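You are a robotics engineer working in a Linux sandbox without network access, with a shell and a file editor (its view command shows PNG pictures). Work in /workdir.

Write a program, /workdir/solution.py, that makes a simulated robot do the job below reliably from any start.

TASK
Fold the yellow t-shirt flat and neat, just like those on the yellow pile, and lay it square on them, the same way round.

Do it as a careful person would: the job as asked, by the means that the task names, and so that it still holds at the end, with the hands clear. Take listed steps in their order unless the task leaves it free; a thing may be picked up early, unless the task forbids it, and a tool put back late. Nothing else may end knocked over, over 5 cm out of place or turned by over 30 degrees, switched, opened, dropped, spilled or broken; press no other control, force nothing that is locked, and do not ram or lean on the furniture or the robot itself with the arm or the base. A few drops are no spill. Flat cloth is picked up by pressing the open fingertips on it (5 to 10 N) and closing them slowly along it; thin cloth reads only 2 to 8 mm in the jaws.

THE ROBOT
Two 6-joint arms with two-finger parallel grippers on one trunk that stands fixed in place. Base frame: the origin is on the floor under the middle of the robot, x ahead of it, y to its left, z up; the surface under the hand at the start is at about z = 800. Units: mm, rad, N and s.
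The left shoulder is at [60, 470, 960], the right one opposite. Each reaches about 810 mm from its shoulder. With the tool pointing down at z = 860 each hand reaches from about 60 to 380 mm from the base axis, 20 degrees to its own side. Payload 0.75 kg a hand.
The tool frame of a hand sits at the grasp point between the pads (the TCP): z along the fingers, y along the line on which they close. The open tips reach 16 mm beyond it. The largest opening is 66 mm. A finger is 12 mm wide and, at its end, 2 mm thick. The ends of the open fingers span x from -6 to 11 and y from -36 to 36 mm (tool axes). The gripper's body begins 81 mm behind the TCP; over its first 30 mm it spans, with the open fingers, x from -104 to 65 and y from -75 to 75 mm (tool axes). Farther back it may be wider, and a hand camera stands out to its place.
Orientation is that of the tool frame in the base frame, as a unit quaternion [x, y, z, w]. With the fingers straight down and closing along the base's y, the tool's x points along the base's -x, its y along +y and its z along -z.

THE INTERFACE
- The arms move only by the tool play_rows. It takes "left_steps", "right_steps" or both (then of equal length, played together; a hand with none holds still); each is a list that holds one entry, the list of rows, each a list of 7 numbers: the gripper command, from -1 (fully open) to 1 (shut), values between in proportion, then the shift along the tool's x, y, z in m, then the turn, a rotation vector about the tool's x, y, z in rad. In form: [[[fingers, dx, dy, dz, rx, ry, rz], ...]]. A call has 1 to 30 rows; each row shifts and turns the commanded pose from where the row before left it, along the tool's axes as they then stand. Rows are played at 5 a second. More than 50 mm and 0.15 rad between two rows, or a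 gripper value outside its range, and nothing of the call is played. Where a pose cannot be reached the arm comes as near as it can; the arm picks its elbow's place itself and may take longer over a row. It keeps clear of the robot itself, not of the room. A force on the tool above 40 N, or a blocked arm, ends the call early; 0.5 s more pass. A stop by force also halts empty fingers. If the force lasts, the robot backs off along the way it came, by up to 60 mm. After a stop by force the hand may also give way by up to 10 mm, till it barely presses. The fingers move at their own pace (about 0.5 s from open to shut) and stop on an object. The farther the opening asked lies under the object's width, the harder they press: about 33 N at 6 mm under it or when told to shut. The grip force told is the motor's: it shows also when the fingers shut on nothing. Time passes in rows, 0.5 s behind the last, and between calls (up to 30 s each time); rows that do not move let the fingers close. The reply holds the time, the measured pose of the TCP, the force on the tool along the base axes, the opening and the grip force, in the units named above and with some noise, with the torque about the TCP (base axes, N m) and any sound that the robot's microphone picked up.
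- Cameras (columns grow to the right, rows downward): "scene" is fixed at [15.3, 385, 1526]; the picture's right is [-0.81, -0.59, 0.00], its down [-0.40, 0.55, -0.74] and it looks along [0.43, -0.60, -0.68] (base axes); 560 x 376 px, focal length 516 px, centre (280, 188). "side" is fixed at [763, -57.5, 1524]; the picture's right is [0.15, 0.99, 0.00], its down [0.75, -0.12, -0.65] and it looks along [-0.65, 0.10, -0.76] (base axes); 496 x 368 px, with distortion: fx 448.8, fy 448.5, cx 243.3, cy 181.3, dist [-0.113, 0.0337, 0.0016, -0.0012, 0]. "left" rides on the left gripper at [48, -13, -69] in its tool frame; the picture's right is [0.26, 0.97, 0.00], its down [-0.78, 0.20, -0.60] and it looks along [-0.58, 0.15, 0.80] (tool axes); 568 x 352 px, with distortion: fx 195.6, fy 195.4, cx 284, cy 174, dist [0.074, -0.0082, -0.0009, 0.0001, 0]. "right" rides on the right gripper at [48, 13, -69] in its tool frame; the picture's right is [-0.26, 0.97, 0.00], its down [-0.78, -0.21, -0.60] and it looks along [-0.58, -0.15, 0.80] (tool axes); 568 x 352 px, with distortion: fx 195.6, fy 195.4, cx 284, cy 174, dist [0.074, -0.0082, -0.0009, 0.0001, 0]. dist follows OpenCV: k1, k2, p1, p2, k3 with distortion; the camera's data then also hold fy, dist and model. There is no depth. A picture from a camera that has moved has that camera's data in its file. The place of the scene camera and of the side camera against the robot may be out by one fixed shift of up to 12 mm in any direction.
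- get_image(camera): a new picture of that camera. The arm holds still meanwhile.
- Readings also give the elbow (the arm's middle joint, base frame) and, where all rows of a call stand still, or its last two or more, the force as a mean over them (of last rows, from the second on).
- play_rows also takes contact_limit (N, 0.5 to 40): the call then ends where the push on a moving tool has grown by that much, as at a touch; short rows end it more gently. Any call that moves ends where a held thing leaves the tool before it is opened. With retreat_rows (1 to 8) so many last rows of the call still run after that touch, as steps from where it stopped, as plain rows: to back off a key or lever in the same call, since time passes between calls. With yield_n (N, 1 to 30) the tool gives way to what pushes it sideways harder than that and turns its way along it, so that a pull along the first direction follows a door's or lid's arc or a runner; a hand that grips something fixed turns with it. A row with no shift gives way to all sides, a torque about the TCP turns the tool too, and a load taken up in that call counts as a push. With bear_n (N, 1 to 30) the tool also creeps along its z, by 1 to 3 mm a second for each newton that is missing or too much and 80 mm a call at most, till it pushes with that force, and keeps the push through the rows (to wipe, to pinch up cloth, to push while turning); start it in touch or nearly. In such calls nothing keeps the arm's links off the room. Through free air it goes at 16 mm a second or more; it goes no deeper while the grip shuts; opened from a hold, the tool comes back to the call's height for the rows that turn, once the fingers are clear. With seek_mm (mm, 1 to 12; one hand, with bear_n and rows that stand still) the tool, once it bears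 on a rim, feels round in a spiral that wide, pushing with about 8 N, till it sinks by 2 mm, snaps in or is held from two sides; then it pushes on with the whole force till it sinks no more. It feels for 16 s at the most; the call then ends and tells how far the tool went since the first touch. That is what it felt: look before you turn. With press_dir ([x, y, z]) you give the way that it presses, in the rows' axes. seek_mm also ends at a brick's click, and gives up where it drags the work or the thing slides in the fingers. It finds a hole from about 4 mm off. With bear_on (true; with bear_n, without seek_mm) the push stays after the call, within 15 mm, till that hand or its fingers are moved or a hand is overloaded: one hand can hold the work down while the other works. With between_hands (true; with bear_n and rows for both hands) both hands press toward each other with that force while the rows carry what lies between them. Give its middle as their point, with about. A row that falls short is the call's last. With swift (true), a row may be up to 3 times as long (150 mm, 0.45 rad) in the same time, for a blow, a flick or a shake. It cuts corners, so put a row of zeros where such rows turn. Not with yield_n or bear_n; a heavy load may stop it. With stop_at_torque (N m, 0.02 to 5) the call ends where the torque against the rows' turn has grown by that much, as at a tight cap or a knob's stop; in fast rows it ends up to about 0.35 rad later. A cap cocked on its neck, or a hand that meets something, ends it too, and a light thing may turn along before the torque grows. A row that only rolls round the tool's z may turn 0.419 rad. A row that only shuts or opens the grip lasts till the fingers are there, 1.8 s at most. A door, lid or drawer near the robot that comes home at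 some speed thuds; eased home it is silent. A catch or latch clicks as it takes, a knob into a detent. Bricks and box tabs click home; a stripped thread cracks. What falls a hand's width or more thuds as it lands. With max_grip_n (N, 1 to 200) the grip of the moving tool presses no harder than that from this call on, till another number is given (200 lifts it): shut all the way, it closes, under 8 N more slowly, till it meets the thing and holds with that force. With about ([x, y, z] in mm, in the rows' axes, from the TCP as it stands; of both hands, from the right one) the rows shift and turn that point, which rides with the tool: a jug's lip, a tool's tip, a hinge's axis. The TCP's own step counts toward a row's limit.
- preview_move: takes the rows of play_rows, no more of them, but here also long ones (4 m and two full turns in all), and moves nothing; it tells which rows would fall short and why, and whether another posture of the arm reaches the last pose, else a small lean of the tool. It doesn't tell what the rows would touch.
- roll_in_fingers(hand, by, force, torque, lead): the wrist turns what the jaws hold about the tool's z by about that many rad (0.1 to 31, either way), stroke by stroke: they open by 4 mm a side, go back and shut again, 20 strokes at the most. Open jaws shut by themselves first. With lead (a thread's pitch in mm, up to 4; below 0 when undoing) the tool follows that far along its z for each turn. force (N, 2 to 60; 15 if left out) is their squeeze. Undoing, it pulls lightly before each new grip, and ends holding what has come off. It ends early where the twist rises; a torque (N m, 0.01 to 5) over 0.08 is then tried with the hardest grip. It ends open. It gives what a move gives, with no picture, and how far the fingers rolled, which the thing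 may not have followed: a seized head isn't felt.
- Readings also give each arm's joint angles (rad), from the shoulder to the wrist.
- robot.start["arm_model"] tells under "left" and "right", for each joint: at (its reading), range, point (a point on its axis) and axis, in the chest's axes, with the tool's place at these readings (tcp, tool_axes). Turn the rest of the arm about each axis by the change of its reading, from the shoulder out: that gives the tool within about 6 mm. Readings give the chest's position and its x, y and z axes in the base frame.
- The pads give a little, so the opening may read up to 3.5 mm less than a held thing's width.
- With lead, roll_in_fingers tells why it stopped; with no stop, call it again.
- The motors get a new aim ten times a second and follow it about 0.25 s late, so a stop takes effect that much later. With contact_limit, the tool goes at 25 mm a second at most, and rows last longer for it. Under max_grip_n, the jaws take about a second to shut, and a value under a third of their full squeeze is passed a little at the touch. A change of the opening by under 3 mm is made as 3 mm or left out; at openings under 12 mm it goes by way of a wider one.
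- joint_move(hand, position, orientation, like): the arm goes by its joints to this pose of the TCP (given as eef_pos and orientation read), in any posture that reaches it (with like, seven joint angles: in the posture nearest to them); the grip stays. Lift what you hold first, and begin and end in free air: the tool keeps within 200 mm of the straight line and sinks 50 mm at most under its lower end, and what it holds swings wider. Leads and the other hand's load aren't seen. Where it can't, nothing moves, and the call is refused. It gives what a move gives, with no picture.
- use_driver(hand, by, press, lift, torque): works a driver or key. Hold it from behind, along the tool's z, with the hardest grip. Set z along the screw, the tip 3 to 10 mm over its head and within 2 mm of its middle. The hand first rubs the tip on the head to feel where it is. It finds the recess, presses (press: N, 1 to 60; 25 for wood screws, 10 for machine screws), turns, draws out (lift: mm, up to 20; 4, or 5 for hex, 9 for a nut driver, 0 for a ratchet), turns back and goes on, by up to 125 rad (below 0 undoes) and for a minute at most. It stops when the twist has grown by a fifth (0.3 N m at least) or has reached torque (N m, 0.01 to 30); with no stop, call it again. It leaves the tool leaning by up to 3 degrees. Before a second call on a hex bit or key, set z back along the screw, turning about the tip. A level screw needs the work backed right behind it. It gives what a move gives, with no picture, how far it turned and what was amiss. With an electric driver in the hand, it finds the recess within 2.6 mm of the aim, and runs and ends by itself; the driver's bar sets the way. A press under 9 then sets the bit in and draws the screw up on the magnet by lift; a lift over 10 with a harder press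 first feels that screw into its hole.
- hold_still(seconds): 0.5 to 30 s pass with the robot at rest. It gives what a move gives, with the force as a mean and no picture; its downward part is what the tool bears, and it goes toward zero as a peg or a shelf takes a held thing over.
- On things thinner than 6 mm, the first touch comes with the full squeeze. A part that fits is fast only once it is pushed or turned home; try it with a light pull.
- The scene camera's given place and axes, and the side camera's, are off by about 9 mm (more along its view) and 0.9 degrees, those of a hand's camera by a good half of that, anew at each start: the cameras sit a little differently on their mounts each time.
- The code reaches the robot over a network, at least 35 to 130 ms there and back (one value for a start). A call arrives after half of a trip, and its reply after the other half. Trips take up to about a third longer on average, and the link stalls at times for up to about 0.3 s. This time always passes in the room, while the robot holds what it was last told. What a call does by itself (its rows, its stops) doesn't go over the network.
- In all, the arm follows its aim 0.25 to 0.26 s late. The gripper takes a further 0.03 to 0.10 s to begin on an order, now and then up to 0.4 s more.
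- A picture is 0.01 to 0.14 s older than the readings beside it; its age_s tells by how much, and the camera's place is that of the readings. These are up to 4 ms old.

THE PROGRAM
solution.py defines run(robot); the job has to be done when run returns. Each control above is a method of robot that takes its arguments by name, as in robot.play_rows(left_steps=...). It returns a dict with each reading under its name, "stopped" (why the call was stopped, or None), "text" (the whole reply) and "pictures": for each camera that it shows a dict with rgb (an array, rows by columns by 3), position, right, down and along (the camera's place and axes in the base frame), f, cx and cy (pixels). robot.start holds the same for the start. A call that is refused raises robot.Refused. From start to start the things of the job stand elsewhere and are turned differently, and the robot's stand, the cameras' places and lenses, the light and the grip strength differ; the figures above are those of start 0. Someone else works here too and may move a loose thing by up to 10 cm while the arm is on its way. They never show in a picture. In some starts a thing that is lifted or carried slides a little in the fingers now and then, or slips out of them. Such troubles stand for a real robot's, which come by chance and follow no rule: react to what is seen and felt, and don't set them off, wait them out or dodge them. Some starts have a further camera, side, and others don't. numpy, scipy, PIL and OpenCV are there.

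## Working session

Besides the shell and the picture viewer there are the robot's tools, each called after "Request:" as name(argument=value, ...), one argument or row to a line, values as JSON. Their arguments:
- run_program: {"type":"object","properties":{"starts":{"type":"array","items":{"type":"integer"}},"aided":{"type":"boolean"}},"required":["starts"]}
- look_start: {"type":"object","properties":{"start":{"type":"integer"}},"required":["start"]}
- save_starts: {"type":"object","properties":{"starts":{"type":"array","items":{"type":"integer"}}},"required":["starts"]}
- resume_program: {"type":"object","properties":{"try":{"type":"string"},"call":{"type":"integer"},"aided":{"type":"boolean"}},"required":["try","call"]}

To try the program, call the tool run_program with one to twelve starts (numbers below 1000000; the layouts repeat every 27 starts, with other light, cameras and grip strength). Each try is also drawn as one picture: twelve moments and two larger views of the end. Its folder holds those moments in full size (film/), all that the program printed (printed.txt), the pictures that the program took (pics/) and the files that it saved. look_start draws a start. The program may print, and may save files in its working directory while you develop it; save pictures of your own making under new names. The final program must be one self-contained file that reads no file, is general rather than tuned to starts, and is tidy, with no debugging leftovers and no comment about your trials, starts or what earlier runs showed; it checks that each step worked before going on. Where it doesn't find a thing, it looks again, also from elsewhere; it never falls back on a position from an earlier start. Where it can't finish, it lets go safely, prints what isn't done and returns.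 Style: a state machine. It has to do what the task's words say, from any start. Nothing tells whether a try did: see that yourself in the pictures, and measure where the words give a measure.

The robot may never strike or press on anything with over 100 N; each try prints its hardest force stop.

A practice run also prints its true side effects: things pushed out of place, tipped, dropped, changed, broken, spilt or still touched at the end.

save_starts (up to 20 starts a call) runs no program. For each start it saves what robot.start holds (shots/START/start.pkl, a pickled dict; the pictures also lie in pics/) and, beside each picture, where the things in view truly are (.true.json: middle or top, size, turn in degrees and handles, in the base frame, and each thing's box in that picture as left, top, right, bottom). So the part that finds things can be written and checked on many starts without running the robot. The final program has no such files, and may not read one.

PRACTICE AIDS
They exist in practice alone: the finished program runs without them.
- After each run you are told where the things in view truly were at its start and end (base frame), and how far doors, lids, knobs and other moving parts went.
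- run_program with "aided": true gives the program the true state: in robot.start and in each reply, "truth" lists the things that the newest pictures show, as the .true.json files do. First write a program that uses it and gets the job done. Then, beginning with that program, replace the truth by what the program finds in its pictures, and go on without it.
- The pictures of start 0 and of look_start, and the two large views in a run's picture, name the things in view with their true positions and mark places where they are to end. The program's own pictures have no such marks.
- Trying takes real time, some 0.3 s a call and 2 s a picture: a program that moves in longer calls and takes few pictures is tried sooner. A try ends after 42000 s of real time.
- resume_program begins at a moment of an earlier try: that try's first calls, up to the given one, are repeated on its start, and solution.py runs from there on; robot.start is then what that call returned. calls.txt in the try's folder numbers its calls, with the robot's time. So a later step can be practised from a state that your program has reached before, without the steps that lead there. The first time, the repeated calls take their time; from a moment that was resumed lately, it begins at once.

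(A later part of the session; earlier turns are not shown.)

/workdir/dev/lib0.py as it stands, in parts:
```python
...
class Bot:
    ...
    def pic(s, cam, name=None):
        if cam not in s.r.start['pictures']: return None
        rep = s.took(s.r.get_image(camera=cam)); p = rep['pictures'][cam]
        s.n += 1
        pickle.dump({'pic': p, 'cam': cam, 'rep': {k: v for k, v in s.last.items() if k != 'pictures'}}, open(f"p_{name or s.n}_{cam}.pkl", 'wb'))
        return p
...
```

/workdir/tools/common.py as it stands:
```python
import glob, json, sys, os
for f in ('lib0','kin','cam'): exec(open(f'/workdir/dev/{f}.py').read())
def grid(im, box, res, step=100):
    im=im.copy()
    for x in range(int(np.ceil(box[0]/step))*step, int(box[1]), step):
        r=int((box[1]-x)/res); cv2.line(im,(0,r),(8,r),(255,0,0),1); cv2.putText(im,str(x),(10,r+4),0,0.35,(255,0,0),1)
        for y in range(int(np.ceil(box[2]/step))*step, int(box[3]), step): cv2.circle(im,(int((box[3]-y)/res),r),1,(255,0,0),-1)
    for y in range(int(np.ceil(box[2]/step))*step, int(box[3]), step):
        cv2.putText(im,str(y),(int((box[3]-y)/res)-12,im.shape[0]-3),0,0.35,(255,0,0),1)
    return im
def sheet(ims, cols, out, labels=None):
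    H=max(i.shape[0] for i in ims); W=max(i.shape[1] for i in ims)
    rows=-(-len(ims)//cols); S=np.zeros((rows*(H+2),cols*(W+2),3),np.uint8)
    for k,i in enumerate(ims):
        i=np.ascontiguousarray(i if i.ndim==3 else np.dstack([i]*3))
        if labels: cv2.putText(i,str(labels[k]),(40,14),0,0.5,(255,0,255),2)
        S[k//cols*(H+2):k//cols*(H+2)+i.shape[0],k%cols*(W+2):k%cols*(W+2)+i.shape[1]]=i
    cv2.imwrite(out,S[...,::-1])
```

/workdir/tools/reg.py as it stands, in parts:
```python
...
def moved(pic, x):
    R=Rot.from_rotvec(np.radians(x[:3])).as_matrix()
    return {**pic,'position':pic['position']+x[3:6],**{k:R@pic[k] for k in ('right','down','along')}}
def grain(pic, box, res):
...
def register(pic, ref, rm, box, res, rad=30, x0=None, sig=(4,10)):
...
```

View /workdir/view/a.png

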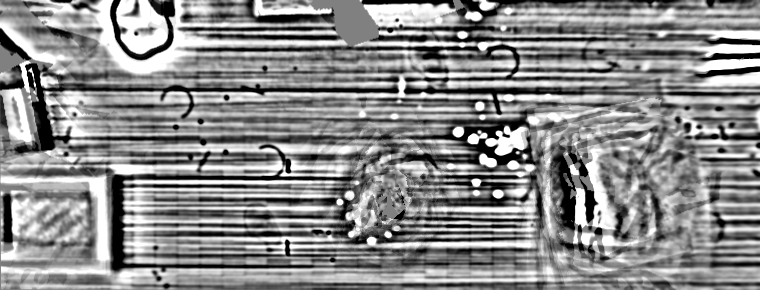

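```bash
cd /workdir; cat > tools/truepose.py <<'E'
exec(open('/workdir/tools/reg.py').read())
cv2.setNumThreads(1)
ref,rm,box,res,known=pickle.load(open('/workdir/dev/ref.pkl','rb'))
def cut(x0,x1,y0,y1):
    s=(slice(max(0,int((box[1]-x1)/res)),int((box[1]-x0)/res)),slice(max(0,int((box[3]-y1)/res)),int((box[3]-y0)/res))); ref[s]=0; rm[s]=0
cut(290,660,-800,-440); cut(290,800,360,620); cut(820,860,-900,620)
def true_pose(pic,st):
    o=known[st%27]; p={**pic,'position':pic['position']-[*o,0]}
    return register(p,ref,rm,box,res,32,sig=(4,10))
if __name__=='__main__':
    for st in map(int,sys.argv[2:]):
        out={}
        for f in sorted(glob.glob(f'runs/{sys.argv[1]}_start{st}/p_cal*.pkl')+glob.glob(f'runs/{sys.argv[1]}_start{st}/p_[ph][ie]*_right.pkl')):
            D=pickle.load(open(f,'rb')); out[f]=true_pose(D['pic'],st)
        pickle.dump(out,open(f'runs/{sys.argv[1]}_start{st}/true.pk','wb'))
E
export OMP_NUM_THREADS=1 OPENBLAS_NUM_THREADS=1; python3 tools/truepose.py 007 0 1 2 4 5 6 & python3 tools/truepose.py 007 7 8 9 11 13 14; wait
cat > /tmp/t.py <<'E'
exec(open('/workdir/tools/common.py').read())
for st in (0,4,9):
  T=pickle.load(open(f'runs/007_start{st}/true.pk','rb'))
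  for h in ('left','right'):
    for f,(x,n,e) in T.items():
        if not f.endswith(h+'.pkl'): continue
        D=pickle.load(open(f,'rb')); r=D['rep']; R=Rot.from_quat(r[h+'_orientation']).as_matrix()
        tcp=Rot.from_rotvec(np.radians(x[:3])).apply(np.array(r[h+'_eef_pos'])-D['pic']['position'])+D['pic']['position']+x[3:]-r[h+'_eef_pos']
        print(st,f.split('p_')[1][:-4].ljust(11),'n',n,round(e,2),'rot',x[:3],'tool',R.T@x[:3],'tcp',tcp,'q',np.array(r[h+'_joint angles'])[[0,1,3,4,5,6]])
E
python3 /tmp/t.py
```

```text
0 cal0_left   n 70 0.68 rot [ 0.9 -0.   1.2] tool [-0.9 -0.  -1.2] tcp [-14.7  -0.2   7.5] q [ 0.8  0.2  1.  -0.   1.9  0.8]
0 cal1_left   n 47 0.69 rot [ 0.8 -0.   1.5] tool [-0.8 -0.  -1.5] tcp [-10.6   1.8   6.8] q [0.6 0.4 1.2 0.  1.5 0.6]
0 cal2_left   n 84 0.89 rot [ 0.3 -0.3  1.3] tool [-0.3  0.3 -1.3] tcp [-3.7 15.1 10. ] q [ 0.6  0.4  1.   0.   1.7 -1. ]
0 cal3_left   n 71 1.08 rot [-0.3  0.4  0.9] tool [ 0.1 -0.  -1. ] tcp [ 5.3  9.7 15.6] q [ 0.6  0.1  1.1 -0.   1.4 -2.3]
0 cal4_left   n 91 0.84 rot [ 0.2 -0.2  1.2] tool [-0.3  0.4 -1.1] tcp [-4.3 15.8  9.1] q [ 0.6  0.3  1.2  0.   1.5 -1. ]
0 cal5_left   n 43 0.76 rot [-0.1  0.1  1.3] tool [-0.6 -0.1 -1.1] tcp [-4.5  8.4 -0.5] q [0.5 0.6 1.2 0.  0.7 0.2]
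0 cal6_left   n 40 0.46 rot [ 1.  -0.3  1.7] tool [-0.6 -0.9 -1.7] tcp [-9.2 -6.3  4.5] q [0.6 0.1 1.5 0.  1.6 1.3]
0 cal0_right  n 73 0.77 rot [ 2.4 -1.5 -4.6] tool [-2.4 -1.5  4.6] tcp [-15.5   1.8   2.4] q [0.8 0.2 1.  0.  1.9 0.8]
0 cal1_right  n 46 0.58 rot [ 2.7 -1.7 -4.9] tool [-2.6 -1.8  4.9] tcp [-8.8 -0.6  2. ] q [0.6 0.4 1.2 0.  1.5 0.6]
0 cal2_right  n 76 0.7 rot [ 2.5 -1.5 -5.1] tool [ 1.5 -2.6  5.1] tcp [-6.1 -4.1  4.8] q [ 0.6  0.4  1.   0.   1.7 -1. ]
0 cal3_right  n 84 0.67 rot [ 3.7  0.1 -4. ] tool [2.1 1.  5. ] tcp [-6.8 -3.1 17.2] q [ 0.6  0.1  1.1  0.   1.4 -2.3]
0 cal4_right  n 23 0.58 rot [ 3.6 -1.4 -4.6] tool [ 2.  -2.9  4.9] tcp [ -6.8 -49.4   1.9] q [ 0.6  0.3  1.2  0.   1.5 -1. ]
0 cal5_right  n 49 0.38 rot [ 4.8 -0.7 -4.5] tool [-1.  -2.9  5.8] tcp [-2.6 -2.1  2.4] q [0.5 0.6 1.2 0.  0.7 0.2]
0 cal6_right  n 50 0.49 rot [ 2.6 -1.3 -4.6] tool [-2.9  0.6  4.6] tcp [-10.8   1.1   7.2] q [0.6 0.1 1.5 0.  1.5 1.3]
0             n 47 0.63 rot [ 2.4 -1.9 -5.1] tool [-2.5 -1.9  5.1] tcp [-9.5 -2.2  1.3] q [0.5 0.2 1.5 0.  1.4 0.5]
0 pile_right  n 29 0.88 rot [ 0.7 -3.3 -5.4] tool [-0.8 -3.4  5.3] tcp [-10.2  -3.3  -2.7] q [-0.3 -0.1  1.6  0.   1.6 -0.3]
4 cal0_left   n 63 0.84 rot [-1.6 -1.3  2.4] tool [ 1.6 -1.3 -2.4] tcp [-2.8 -3.5 -7.7] q [0.8 0.2 1.  0.  1.9 0.8]
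4 cal1_left   n 48 0.72 rot [-1.4 -1.6  3.1] tool [ 1.4 -1.6 -3.1] tcp [ 5.   0.1 -8.9] q [0.6 0.4 1.2 0.  1.6 0.6]
4 cal2_left   n 79 1.03 rot [-1.5 -0.8  2.4] tool [-0.8 -1.5 -2.4] tcp [-0.7 -8.4 -3.7] q [ 0.6  0.4  1.   0.   1.7 -1. ]
4 cal3_left   n 61 1.15 rot [-1.8 -0.5  1.9] tool [-1.2  0.9 -2.2] tcp [-9.4 -9.2  4. ] q [ 0.6  0.1  1.1  0.   1.5 -2.3]
4 cal4_left   n 82 0.95 rot [-1.8 -0.6  2.4] tool [-0.9 -1.4 -2.6] tcp [ 0.7 -8.6  0.4] q [ 0.6  0.3  1.2  0.   1.4 -1. ]
4 cal5_left   n 42 0.61 rot [-2.7 -0.9  2.2] tool [ 0.6 -2.1 -2.8] tcp [15.3  2.6  2.9] q [0.5 0.6 1.2 0.  0.7 0.2]
4 cal6_left   n 31 0.5 rot [-1.5 -1.8  2.8] tool [ 2.3 -0.4 -2.8] tcp [-1.8  5.  -8.9] q [0.6 0.1 1.5 0.  1.6 1.3]
4 cal0_right  n 68 0.78 rot [-1.3 -4.2  0.9] tool [ 1.3 -4.2 -1. ] tcp [-0.6 -2.1 -8.4] q [0.8 0.2 1.  0.  1.9 0.8]
4 cal1_right  n 41 0.64 rot [-2.  -3.3  2.5] tool [ 2.  -3.3 -2.5] tcp [ 4.5 -3.3 -6. ] q [0.6 0.4 1.2 0.  1.5 0.6]
4 cal2_right  n 56 0.98 rot [-3.2 -2.7  1.6] tool [ 2.7  3.2 -1.5] tcp [ 0.   5.7 -6.1] q [ 0.6  0.4  1.   0.   1.7 -1. ]
4 cal3_right  n 69 0.69 rot [-4.4 -4.   0.3] tool [-3.   4.1 -3. ] tcp [-10.    6.9  -0.9] q [ 0.6  0.1  1.1 -0.   1.4 -2.3]
4 cal4_right  n 66 0.62 rot [-3.4 -2.7  1.8] tool [ 2.4  3.  -2.6] tcp [ 0.7  5.1 -3.1] q [ 0.6  0.3  1.2  0.   1.4 -1. ]
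4 cal5_right  n 45 0.3 rot [-3.  -3.6  3.1] tool [ 1.5 -1.9 -5.1] tcp [10.1  7.8 -4.2] q [0.5 0.6 1.2 0.  0.7 0.2]
4 cal6_right  n 61 0.46 rot [-2.  -3.7  2.8] tool [-0.9 -4.2 -2.8] tcp [ -0.2 -10.2  -4.7] q [0.6 0.1 1.5 0.  1.6 1.3]
4             n 40 0.59 rot [-2.  -3.3  2.2] tool [ 2.  -3.3 -2.2] tcp [ 4.2 -3.3 -6.2] q [0.6 0.5 1.  0.  1.6 0.6]
4 pile_right  n 24 0.88 rot [-2.4 -0.9  2.1] tool [ 2.4 -0.9 -2.1] tcp [ -3.6 -14.1 -12. ] q [-0.3 -0.1  1.6  0.   1.6 -0.3]
9 cal0_left   n 49 0.91 rot [0.  1.7 4.6] tool [ 0.1  1.8 -4.6] tcp [-12.7  -2.8  15.6] q [0.8 0.2 1.  0.  1.9 0.8]
9 cal1_left   n 34 0.77 rot [-0.2  1.4  6.1] tool [ 0.2  1.4 -6.1] tcp [-8.  -4.1 12.1] q [0.6 0.4 1.2 0.  1.5 0.6]
9 cal2_left   n 44 0.84 rot [-0.3  1.   5.8] tool [ 1.  -0.3 -5.8] tcp [-9.   6.2 16.3] q [ 0.6  0.4  1.   0.   1.7 -1. ]
9 cal3_left   n 62 1.03 rot [-3.   2.5  4.1] tool [-0.9 -1.3 -5.4] tcp [-3.1 11.4 16.8] q [ 0.6  0.1  1.1  0.   1.4 -2.3]
9 cal4_left   n 75 0.84 rot [-1.6  1.7  5.4] tool [ 1.  -0.8 -5.7] tcp [-9.5 11.8 15.2] q [ 0.6  0.3  1.2  0.   1.4 -1. ]
9 cal5_left   n 0 9 rot [0.4 6.7 1.2] tool [ 0.7  6.2 -2.8] tcp [-27.3  25.6   8.7] q [0.5 0.6 1.2 0.  0.7 0.1]
9 cal6_left   n 32 0.48 rot [-0.5  1.   6.1] tool [-0.3  1.1 -6.1] tcp [-7.6 -6.9 10.4] q [0.6 0.1 1.5 0.  1.5 1.3]
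9 cal0_right  n 67 0.94 rot [ 0.9  0.8 -2.9] tool [-0.9  0.8  2.9] tcp [-14.5  -2.4   8.6] q [0.8 0.2 1.  0.  1.9 0.8]
9 cal1_right  n 43 0.69 rot [ 1.6  1.5 -3.4] tool [-1.6  1.4  3.4] tcp [-10.   -1.4  13.7] q [0.6 0.4 1.2 0.  1.6 0.6]
9 cal2_right  n 54 0.91 rot [ 1.1  1.2 -3.4] tool [-1.2 -1.1  3.4] tcp [ -9.2 -10.8  12.3] q [ 0.6  0.4  1.   0.   1.7 -1. ]
9 cal3_right  n 69 0.68 rot [ 1.5  1.9 -2.7] tool [ 0.1 -1.   3.5] tcp [ -6.6 -12.9  18. ] q [ 0.7  0.1  1.1 -0.   1.4 -2.3]
9 cal4_right  n 59 0.72 rot [ 1.6  1.4 -3.5] tool [-1.  -1.   3.8] tcp [-10.2 -11.4   9. ] q [ 0.6  0.3  1.2 -0.   1.4 -1. ]
9 cal5_right  n 52 0.43 rot [ 3.1  1.7 -3.3] tool [-1.   0.   4.7] tcp [-4.9 -5.4  2.3] q [0.5 0.6 1.2 0.  0.7 0.2]
9 cal6_right  n 47 0.59 rot [ 1.7  1.2 -3.1] tool [-0.6  2.1  3.1] tcp [-8.5 -1.1 12.8] q [ 0.6  0.1  1.5 -0.   1.6  1.3]
9             n 26 0.79 rot [ 0.8  2.3 -2.8] tool [-0.8  2.3  2.8] tcp [-10.2  -3.4   7.7] q [0.6 0.9 0.3 0.  1.9 0.6]
9 pile_right  n 25 1.0 rot [ 2.6 -0.7 -3.4] tool [-2.6 -0.8  3.4] tcp [-12.4  -0.4   4.1] q [-0.3 -0.1  1.6  0.   1.6 -0.3]
```

```bash
cd /workdir; ls; ls dev tools runs | head -100
```

```text
dev
pics
runs
shots
solution.py
start0
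tools
view
dev:
cam.py
e1.py
e2.py
e3.py
e4.py
kin.py
lib0.py
ref.pkl

runs:
002_start1
004_start0
005_start0
006_start0
006_start21
006_start4
007_start0
007_start1
007_start11
007_start13
007_start14
007_start2
007_start4
007_start5
007_start6
007_start7
007_start8
007_start9

tools:
common.py
dry.py
mont.py
orth.py
reg.py
sheet.py
sheet2.py
truepose.py
truths.py
```

```bash
cd /workdir; cat dev/lib0.py dev/kin.py dev/cam.py
```

```text
import time, pickle
import numpy as np, cv2
from scipy.spatial.transform import Rotation as Rot
np.set_printoptions(precision=1, suppress=True, linewidth=200)
SH = {'left': np.array([60., 470., 960.]), 'right': np.array([60., -470., 960.])}
SG = {'left': 1., 'right': -1.}
DOWN = np.diag([-1., 1., -1.])
def Rz(a): return Rot.from_euler('z', a, degrees=True).as_matrix()
def tool(yaw=0., lean=0., toward=0.):
    t = np.radians(toward)
    return Rot.from_rotvec(np.array([np.sin(t), -np.cos(t), 0.])*np.radians(lean)).as_matrix() @ Rz(yaw) @ DOWN
def az(h, p): return np.degrees(np.arctan2(p[1]-SH[h][1], p[0]-SH[h][0]))
def lean_for(h, p, yaw, want=0., m=0.08):
    for l in np.arange(want, 110, 2.):
        R = tool(yaw, l, az(h, p))
        if margin(h, p, R) > m: return R
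    LOG('NO LEAN', h, p); return tool(yaw, 60, az(h, p))
def at(h, p, yaw, want=0., g=None):
    r = (np.array(p, float), lean_for(h, p, yaw, want))
    return r if g is None else (*r, g)
def both(x, y, z, yaw=0, want=0, g=None, y0=0):
    return {h: at(h, [x, y0+SG[h]*y, z], -SG[h]*yaw, want, g) for h in SH}
def LOG(*a):
    with open('log.txt', 'a') as f: print(*a, file=f)
class Bot:
    def __init__(s, robot):
        s.r = robot; s.last = robot.start; s.n = 0; s.t0 = time.time()
        s.cmd = {h: s.pose(h) for h in SH}
        s.grip = {h: (-1. if s.last[h+'_opening'] > 60 else 1. if s.last[h+'_opening'] < 14 else 1-s.last[h+'_opening']/33) for h in SH}
    def pose(s, h):
        return np.array(s.last[h+'_eef_pos'], float), Rot.from_quat(s.last[h+'_orientation']).as_matrix()
    def took(s, rep):
        s.last = {**s.last, **rep}
        return rep
    def show(s, tag=''):
        o = f"{tag} t={s.last['time_s']} wall={time.time()-s.t0:.0f} stop={s.last.get('stopped')}"
        for h in SH:
            p, R = s.pose(h)
            o += f"\n   {h[0]} p={p} err={p-s.cmd[h][0]} rerr={np.degrees(Rot.from_matrix(R@s.cmd[h][1].T).as_rotvec())} F={s.last[h+'_wrist_force']} open={s.last[h+'_opening']}"
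        LOG(o)
    def play(s, paths, **kw):
        n = len(next(iter(paths.values())))
        for h, path in paths.items():
            m = min(margin(h, q, Q) for q, Q, g in path)
            if m < 0: LOG('!!! LIMIT', h, round(m, 2), path[-1][0])
        for i in range(0, n, 30):
            args = {}; fast = False
            for h, path in paths.items():
                p, R = s.cmd[h]; rows = []
                for q, Q, g in path[i:i+30]:
                    rows.append([float(g), *(R.T@(q-p)/1000).tolist(), *Rot.from_matrix(R.T@Q).as_rotvec().tolist()])
                    fast |= bool(np.linalg.norm(rows[-1][1:4]) > 0.0495 or np.linalg.norm(rows[-1][4:]) > 0.149)
                    p, R = q, Q; s.grip[h] = g
                s.cmd[h] = (p, R); args[h+'_steps'] = [rows]
            if fast: args['swift'] = True
            t = s.last['time_s']
            rep = s.took(s.r.play_rows(**args, **kw))
            extra = [l for l in rep['text'].split('\n') if not l.startswith(('time_s', 'left', 'right', 'chest'))]
            if extra: LOG('   NOTE', extra)
            off = max(np.linalg.norm(s.pose(h)[0]-s.cmd[h][0]) for h in paths)
            if off > 32: s.show('!!! OFF rows=%d dt=%.1f' % (len(rows), rep['time_s']-t))
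            if rep['stopped'] or off > 45:
                LOG('STOPPED', rep['stopped'])
                for h in paths: s.cmd[h] = s.pose(h)
                break
        return rep
    def path(s, legs, speed=240., turn=0.14, hold=0):
        hands = {h for l in legs for h in l if h in SH}
        cur = {h: (*s.cmd[h], s.grip[h]) for h in hands}; out = {h: [] for h in hands}
        for l in legs:
            goal = {}; n = l.get('rows', 1)
            for h in hands:
                g = l.get(h, cur[h]); g = (np.array(g[0], float), cur[h][1] if g[1] is None else g[1], g[2] if len(g) > 2 else cur[h][2])
                goal[h] = g
                n = max(n, np.linalg.norm(g[0]-cur[h][0])/(l.get('speed', speed)/5), Rot.from_matrix(cur[h][1].T@g[1]).magnitude()/l.get('turn', turn))
            n = int(np.ceil(n-1e-6))
            for h in hands:
                a, b = cur[h], goal[h]; rv = Rot.from_matrix(a[1].T@b[1]).as_rotvec()
                for k in range(1, n+1):
                    u = k/n
                    out[h].append((a[0]+(b[0]-a[0])*u, a[1]@Rot.from_rotvec(rv*u).as_matrix(), a[2]+(b[2]-a[2])*u))
            cur = goal
        for h in hands: out[h] += [out[h][-1]]*hold
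        return out
    def go(s, *legs, speed=240., turn=0.14, hold=0, **kw):
        return s.play(s.path(legs, speed, turn, hold), **kw)
    def fly(s, *legs, **kw): return s.go(*legs, speed=480., turn=0.35, **kw)
    def pic(s, cam, name=None):
        if cam not in s.r.start['pictures']: return None
        rep = s.took(s.r.get_image(camera=cam)); p = rep['pictures'][cam]
        s.n += 1
        pickle.dump({'pic': p, 'cam': cam, 'rep': {k: v for k, v in s.last.items() if k != 'pictures'}}, open(f"p_{name or s.n}_{cam}.pkl", 'wb'))
        return p
    def truth(s, tag=''):
        for t in s.last.get('truth', []):
            if t['name'] == 'yellow t-shirt':
                LOG('   truth', tag, np.array(t['own_corners'], int).tolist(), 'neck', t['neck'], 'open', t['lies_open']); return t
    def here(s, dz=0, g=None, hands=SH):
        return {h: (s.cmd[h][0]+[0, 0, dz], s.cmd[h][1], s.grip[h] if g is None else g) for h in hands}
    def pinch(s, spots, z=804., rows=4, up=60, g0=-1., pre=()):
        a = {h: (np.array([*xy, 816.+up]), R, g0) for h, (xy, R) in spots.items()}
        d = {h: (np.array([*xy, z]), R, g0) for h, (xy, R) in spots.items()}
        P = s.path([*pre, {**a, 'speed': 480, 'turn': 0.35}, {**a, 'rows': 1}, d], 130, hold=1)
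        for h in d: P[h] += [(*d[h][:2], g0+(1-g0)*(k+1)/rows) for k in range(rows)]
        for h in P: P[h] += [P[h][-1]]*(max(map(len, P.values()))-len(P[h]))
        s.play(P); s.show('pinched')
def unit(v): return np.asarray(v, float)/np.linalg.norm(v)
UPPER, FORE, HAND, CRANK = 305.9, 300.0, 200.0, 0.196
def joints(h, p, R):
    """(waist, shoulder, elbow, roll, pitch, turn) or None"""
    w = np.asarray(p, float) - HAND*R[:, 2] - SH[h]
    az = np.arctan2(w[1], w[0]); r = np.hypot(w[0], w[1]); d = np.hypot(r, w[2])
    c = (d*d - UPPER**2 - FORE**2)/(2*UPPER*FORE)
    if abs(c) > 1: return None
    e = np.arccos(c)
    a1 = np.arctan2(r, w[2]) - np.arctan2(FORE*np.sin(e), UPPER+FORE*np.cos(e))
    F = Rot.from_euler('ZY', [az, a1+e]).as_matrix()
    q4, q5, q6 = Rot.from_matrix(F.T@R).as_euler('ZYZ')
    if abs(q4) > np.pi/2+0.6:
        q4, q5, q6 = q4-np.sign(q4)*np.pi, -q5, q6-np.sign(q6)*np.pi
    return np.array([az, a1-CRANK, e+CRANK, q4, q5, q6])
LO = np.array([-3.0, -1.81, 0.35, -3.0, -1.8, -3.0]); HI = np.array([3.0, 1.2, 3.05, 3.0, 2.17, 3.0])
def margin(h, p, R):
    q = joints(h, p, R)
    return -1. if q is None else float(np.minimum(q-LO, HI-q).min())
def project(pic, P):
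    d = np.asarray(P, float) - pic['position']
    z = d@np.asarray(pic['along']); zz = np.maximum(z, 1e-6)
    x, y = d@np.asarray(pic['right'])/zz, d@np.asarray(pic['down'])/zz
    r2 = x*x+y*y; ok = (z > 1) & (r2 < 3.2 if pic['f'] < 300 else r2 < 0.7)
    if pic.get('dist') is not None:
        k1, k2, p1, p2, k3 = pic['dist']; r2 = np.minimum(r2, 4)
        k = 1+r2*(k1+r2*(k2+r2*k3))
        x, y = x*k+2*p1*x*y+p2*(r2+2*x*x), y*k+p1*(r2+2*y*y)+2*p2*x*y
    u, v = pic['cx']+pic['f']*x, pic['cy']+pic.get('fy', pic['f'])*y
    H, W = pic['rgb'].shape[:2]
    return u, v, ok & (u >= 0) & (u <= W-1) & (v >= 0) & (v <= H-1)
def ortho(pic, box=(200, 900, -800, 650), res=2., z=800., img=None):
    """rows: x from far to near; columns: y from left to right"""
    xs = np.arange(box[1], box[0], -res); ys = np.arange(box[3], box[2], -res)
    X, Y = np.meshgrid(xs, ys, indexing='ij')
    u, v, ok = project(pic, np.stack([X, Y, np.full_like(X, z)], -1))
    im = cv2.remap(pic['rgb'] if img is None else img, np.where(ok, u, -9).astype(np.float32), np.where(ok, v, -9).astype(np.float32), cv2.INTER_LINEAR)
    return im, ok
```

```bash
cd /workdir; cat dev/e4.py; cat tools/dry.py tools/mont.py tools/orth.py tools/common.py tools/reg.py tools/truepose.py
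```

```text
def look(b, name):
    b.fly({h: (np.array([330, SG[h]*170, 1150.]), tool(0, 0), -1) for h in SH}); b.pic('left', name); T = b.truth(name); b.pic('right', name); T = b.truth(name) or T
    return T
def run(robot):
    b = Bot(robot)
    T = b.truth(); c = np.array(T['centre'][:2]); A = np.array(T['own_corners'][2][:2])
    var = int(abs(c[0])+abs(c[1])) % 3; LOG('var', var); print('var', var)
    for k, (x, y, z, yaw, lean) in enumerate([(330, 170, 1150, 0, 0), (450, 200, 1000, 0, 0), (450, 200, 1050, 90, 0), (420, 200, 1200, 170, 30), (450, 200, 1050, 90, 10), (600, 160, 950, 20, 36), (380, 250, 1050, -40, 0)]):
        b.fly(both(x, y, z, yaw, lean)); b.show('cal%d' % k); b.pic('left', 'cal%d' % k); b.pic('right', 'cal%d' % k)
    b.fly({'right': at('right', [380, -560, 1080], 0)}); b.pic('right', 'pile'); b.pic('scene', 'pile'); b.pic('side', 'pile')
    b.fly({'right': at('right', [*A, 1000], 0), 'left': at('left', [330, 330, 1100], 0)}); b.pic('right', 'heap'); T = b.truth() or T
    c = np.array(T['centre'][:2]); A = np.array(T['own_corners'][2][:2])
    u = unit(A-c); g = A-u*15
    yaw = np.degrees(np.arctan2(u[1], u[0]))+90
    b.pinch({'right': (g, lean_for('right', [*g, 876], yaw))})
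    yl = [0, 45, -45][var]
    b.fly({'right': at('right', [*g, 950], yaw)}, {'right': at('right', [450, -240, 1150], yl, 30)}, {'right': at('right', [450, -250, 1340], yl, 70)}, hold=1); b.show('high')
    b.go({'right': at('right', [450, -190, 1240], yl, 55)}, {'right': at('right', [440, -40, 1040], yl, 35)}, {'right': at('right', [420, 140, 850], yl, 40)}, turn=0.2); b.show('laid')
    b.fly(b.here(0, -1, ['right']), b.here(0, -1, ['right']), b.here(100, -1, ['right']))
    T = look(b, 's1')
    b.fly(both(400, 200, 1000, 0, 0)); b.pic('left', 's1c'); b.pic('right', 's1c')
    C = np.array(T['own_corners'])[:, :2]; c = np.array(T['centre'][:2])
    other = 0 if var == 1 else 3
    g = {'left': C[2]-unit(C[2]-c)*15, 'right': C[other]-unit(C[other]-c)*15}
    b.pinch({h: (g[h], lean_for(h, [*g[h], 876], 0)) for h in SH})
    w = 240 if var == 1 else 215
    b.fly(both(470, w-30, 1000, 0, 20), both(520, w, 1220, 0, 50), hold=1); b.show('two')
    b.go(both(560, w, 1150, 0, 50), both(470, w, 1000, 0, 30), both(330, w, 835, 0, 0), turn=0.2); b.show('down')
    b.fly(b.here(0, -1), b.here(0, -1), b.here(100, -1))
    T = look(b, 's2')
    C = np.array(T['own_corners'])[:, :2]; c = np.array(T['centre'][:2])
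    g = {'left': C[1]-unit(C[1]-c)*18, 'right': C[0]-unit(C[0]-c)*18}
    b.pinch({h: (g[h], lean_for(h, [*g[h], 876], 0)) for h in SH})
    w = 150
    b.fly(both(520, w-10, 1000, 0, 30), both(500, w, 1290, 0, 70), hold=2); b.show('hem'); b.pic('scene', 'hem'); b.truth()
    if var == 0:
        b.go(both(640, w, 1270, 0, 85), both(600, w, 1170, 0, 65), both(470, w, 1000, 0, 30), both(290, w, 835, 0, 0), turn=0.25)
    else:
        b.go({**both(640, w, 1260, 0, 80), 'speed': 400}, {**both(600, w, 1100, 0, 60), 'speed': 450}, {**both(470, w, 950, 0, 30), 'speed': 350}, both(290, w, 835, 0, 0), turn=0.35)
    b.show('down')
    b.fly(b.here(0, -1), b.here(0, -1), b.here(100, -1))
    T = look(b, 's3'); b.pic('scene', 's3'); b.pic('side', 's3')
    b.fly(both(450, 200, 1050, 90, 0)); b.pic('left', 's3b'); b.pic('right', 's3b')
    b.fly(both(420, 200, 1200, 170, 30)); b.pic('left', 's3c'); b.pic('right', 's3c'); b.show('end')
"""dry-run a program against a kinematic stub: reports limits and the robot time"""
import sys, pickle, json, os, numpy as np
from scipy.spatial.transform import Rotation as Rot
src=open(sys.argv[1]).read(); st=int(sys.argv[2]) if len(sys.argv)>2 else 0
class Stub:
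    class Refused(Exception): pass
    def __init__(s):
        s.start=pickle.load(open(f'/workdir/shots/{st}/start.pkl','rb')); s.cur=dict(s.start)
        s.start['truth']=json.load(open(f'/workdir/shots/{st}/pics/000_right.true.json'))['things']; s.cur['truth']=s.start['truth']
    def play_rows(s,**k):
        n=0
        for h in ('left','right'):
            if h+'_steps' in k:
                p=np.array(s.cur[h+'_eef_pos'],float); R=Rot.from_quat(s.cur[h+'_orientation']).as_matrix(); rows=k[h+'_steps'][0]; n=len(rows); assert n<=30
                f=3 if k.get('swift') else 1
                for r in rows:
                    assert np.linalg.norm(r[1:4])<=0.05*f and np.linalg.norm(r[4:])<=0.15*f and abs(r[0])<=1,r
                    p=p+R@np.array(r[1:4])*1000; R=R@Rot.from_rotvec(r[4:]).as_matrix()
                s.cur[h+'_eef_pos']=p; s.cur[h+'_orientation']=Rot.from_matrix(R).as_quat(); s.cur[h+'_opening']=max(4.5,33*(1-rows[-1][0]))
        s.cur['time_s']=round(s.cur['time_s']+n*.2+.6,1); return dict(s.cur)
    def get_image(s,camera): return dict(s.cur)
os.makedirs('/tmp/dry',exist_ok=True); os.chdir('/tmp/dry')
g={}; exec(src,g); r=Stub(); g['run'](r); print('robot time',r.cur['time_s'])
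import sys, cv2, numpy as np, pickle
# mont.py out cols scale files...
out, cols, sc = sys.argv[1], int(sys.argv[2]), float(sys.argv[3])
ims=[]
for f in sys.argv[4:]:
    im = pickle.load(open(f,'rb'))['pic']['rgb'][...,::-1].copy() if f.endswith('pkl') else cv2.imread(f)
    im = cv2.resize(im,None,fx=sc,fy=sc,interpolation=cv2.INTER_CUBIC if sc>1 else cv2.INTER_AREA)
    cv2.putText(im,f.split('/')[-1].rsplit('.',1)[0],(4,16),0,0.55,(0,0,255),2); ims.append(im)
H=max(i.shape[0] for i in ims); W=max(i.shape[1] for i in ims)
rows=-(-len(ims)//cols); S=np.zeros((rows*H,cols*W,3),np.uint8)
for k,i in enumerate(ims): S[k//cols*H:k//cols*H+i.shape[0],k%cols*W:k%cols*W+i.shape[1]]=i
cv2.imwrite(out,S)
exec(open('/workdir/tools/common.py').read())
run,name=sys.argv[1],sys.argv[2]
ims=[]; box=(200,800,-400,400); res=2.; lab=[]
for d in sorted(glob.glob(f'runs/{run}_start*'),key=lambda s:int(s.split('start')[1])):
    out=None
    for c in ('left','right'):
        D=pickle.load(open(f'{d}/p_{name}_{c}.pkl','rb'))
        im,ok=ortho(D['pic'],box,res); ok&=im.max(-1)>60
        if out is None: out=im*0
        else: ok[:,:ok.shape[1]//2]&=out.max(-1)[:,:ok.shape[1]//2]==0
        out[ok]=im[ok]
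    out=grid(out,box,res)
    for t in D['rep'].get('truth',[]):
        if t['name']=='yellow t-shirt':
            for p,n in zip(t['own_corners']+[t['neck']],['Hb','Ha','A','B','N']):
                q=(int((box[3]-p[1])/res),int((box[1]-p[0])/res)); cv2.circle(out,q,2,(0,0,255),-1); cv2.putText(out,n,q,0,0.4,(0,0,255),1)
    ims.append(out); lab.append(d.split('start')[1])
sheet(ims,4,'view/a.png',lab)
import glob, json, sys, os
for f in ('lib0','kin','cam'): exec(open(f'/workdir/dev/{f}.py').read())
def grid(im, box, res, step=100):
    im=im.copy()
    for x in range(int(np.ceil(box[0]/step))*step, int(box[1]), step):
        r=int((box[1]-x)/res); cv2.line(im,(0,r),(8,r),(255,0,0),1); cv2.putText(im,str(x),(10,r+4),0,0.35,(255,0,0),1)
        for y in range(int(np.ceil(box[2]/step))*step, int(box[3]), step): cv2.circle(im,(int((box[3]-y)/res),r),1,(255,0,0),-1)
    for y in range(int(np.ceil(box[2]/step))*step, int(box[3]), step):
        cv2.putText(im,str(y),(int((box[3]-y)/res)-12,im.shape[0]-3),0,0.35,(255,0,0),1)
    return im
def sheet(ims, cols, out, labels=None):
    H=max(i.shape[0] for i in ims); W=max(i.shape[1] for i in ims)
    rows=-(-len(ims)//cols); S=np.zeros((rows*(H+2),cols*(W+2),3),np.uint8)
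    for k,i in enumerate(ims):
        i=np.ascontiguousarray(i if i.ndim==3 else np.dstack([i]*3))
        if labels: cv2.putText(i,str(labels[k]),(40,14),0,0.5,(255,0,255),2)
        S[k//cols*(H+2):k//cols*(H+2)+i.shape[0],k%cols*(W+2):k%cols*(W+2)+i.shape[1]]=i
    cv2.imwrite(out,S[...,::-1])
exec(open('/workdir/tools/common.py').read())
from scipy.optimize import least_squares
def moved(pic, x):
    R=Rot.from_rotvec(np.radians(x[:3])).as_matrix()
    return {**pic,'position':pic['position']+x[3:6],**{k:R@pic[k] for k in ('right','down','along')}}
def grain(pic, box, res):
    rgb=pic['rgb'].astype(np.float32); sm=cv2.GaussianBlur(rgb,(0,0),1.5)+2
    bad=((sm[...,2]/sm[...,1]<0.53)|(sm.max(-1)<75)).astype(np.uint8)
    bad=cv2.dilate(cv2.morphologyEx(bad,cv2.MORPH_OPEN,np.ones((7,7))),np.ones((13,13)))
    L=np.log(rgb[...,2]+5)+np.log(rgb[...,1]+5)
    im,ok=ortho(pic,box,res,img=np.dstack([L,1-bad.astype(np.float32),L]))
    m=(ok&(im[...,1]>.99)).astype(np.float32); L=im[...,0]
    G=lambda s: cv2.GaussianBlur(L*m,(0,0),s/res)/(cv2.GaussianBlur(m,(0,0),s/res)+1e-6)
    return (np.tanh((G(2.2)-G(12))/0.08)*m).astype(np.float32), m
def shift(a, b, rad):
    t=cv2.matchTemplate(cv2.copyMakeBorder(b,rad,rad,rad,rad,0),a,cv2.TM_CCORR)
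    i,j=np.unravel_index(t.argmax(),t.shape); return np.array([i-rad,j-rad]), t.max()
def register(pic, ref, rm, box, res, rad=30, x0=None, sig=(4,10)):
    x=np.zeros(6) if x0 is None else x0.copy()
    if x0 is None:
        best=-1; h=pic['position'][2]-800
        for yaw in np.arange(-6,6.1,1.):
            a,m=grain(moved(pic,np.array([0,0,yaw,0,0,0.])),box,res); s,v=shift(a*(rm>0),ref,rad)
            if v>best: best=v; bs=s; by=yaw; bm=m*(rm>0)
        ii,jj=np.nonzero(bm); k=np.random.RandomState(0).choice(len(ii),100)
        P=np.c_[box[1]-ii[k]*res,box[3]-jj[k]*res,np.full(100,800.)]; u,v,_=project(moved(pic,np.array([0,0,by,0,0,0.])),P)
        Q=P-[bs[0]*res,bs[1]*res,0]
        x=least_squares(lambda x: np.r_[np.concatenate(project(moved(pic,x),Q)[:2])-np.r_[u,v],x[3:]*3],x).x
    for it,r in enumerate((10,6,3,3)):
        p=moved(pic,x); a,m=grain(p,box,res); S=20; rows=[]
        for i in range(S+r,a.shape[0]-S-r,S):
            for j in range(S+r,a.shape[1]-S-r,S):
                if (m[i-S:i+S,j-S:j+S]*(rm[i-S:i+S,j-S:j+S]>0)).mean()<0.7: continue
                t=cv2.matchTemplate(ref[i-S-r:i+S+r,j-S-r:j+S+r],a[i-S:i+S,j-S:j+S],cv2.TM_CCOEFF_NORMED)
                ii,jj=np.unravel_index(t.argmax(),t.shape)
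                if t.max()<0.4 or min(ii,jj)==0 or max(ii,jj)==2*r: continue
                c=np.array([2*t[ii,jj]-t[ii-1,jj]-t[ii+1,jj],2*t[ii,jj]-t[ii,jj-1]-t[ii,jj+1]])+1e-5
                d=np.array([ii-r+(t[ii+1,jj]-t[ii-1,jj])/2/c[0],jj-r+(t[ii,jj+1]-t[ii,jj-1])/2/c[1]])
                rows.append([box[1]-i*res,box[3]-j*res,*(-d*res),*np.sqrt(np.minimum(c,0.08)/(1.05-t.max()))])
        if len(rows)<8: return x,0,9
        rows=np.array(rows); P=np.c_[rows[:,:2],np.full(len(rows),800.)]; ray=P-p['position']; ray=ray@Rot.from_rotvec(np.radians(x[:3])).as_matrix()
        def f(x):
            d=ray@Rot.from_rotvec(np.radians(x[:3])).as_matrix().T; o=pic['position']+x[3:]
            q=o[:2]+d[:,:2]*((800-o[2])/d[:,2:])
            return np.r_[((q-rows[:,:2]-rows[:,2:4])*rows[:,4:]*2).ravel(),x[:3]/sig[0],x[3:]/sig[1]]
        s=least_squares(f,x,loss='cauchy'); x=s.x
    e=np.abs(s.fun[:-6]).reshape(-1,2).max(1)
    return x,int((e<1).sum()),float(np.median(e))
exec(open('/workdir/tools/reg.py').read())
cv2.setNumThreads(1)
ref,rm,box,res,known=pickle.load(open('/workdir/dev/ref.pkl','rb'))
def cut(x0,x1,y0,y1):
    s=(slice(max(0,int((box[1]-x1)/res)),int((box[1]-x0)/res)),slice(max(0,int((box[3]-y1)/res)),int((box[3]-y0)/res))); ref[s]=0; rm[s]=0
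cut(290,660,-800,-440); cut(290,800,360,620); cut(820,860,-900,620)
def true_pose(pic,st):
    o=known[st%27]; p={**pic,'position':pic['position']-[*o,0]}
    return register(p,ref,rm,box,res,32,sig=(4,10))
if __name__=='__main__':
    for st in map(int,sys.argv[2:]):
        out={}
        for f in sorted(glob.glob(f'runs/{sys.argv[1]}_start{st}/p_cal*.pkl')+glob.glob(f'runs/{sys.argv[1]}_start{st}/p_[ph][ie]*_right.pkl')):
            D=pickle.load(open(f,'rb')); out[f]=true_pose(D['pic'],st)
        pickle.dump(out,open(f'runs/{sys.argv[1]}_start{st}/true.pk','wb'))
```

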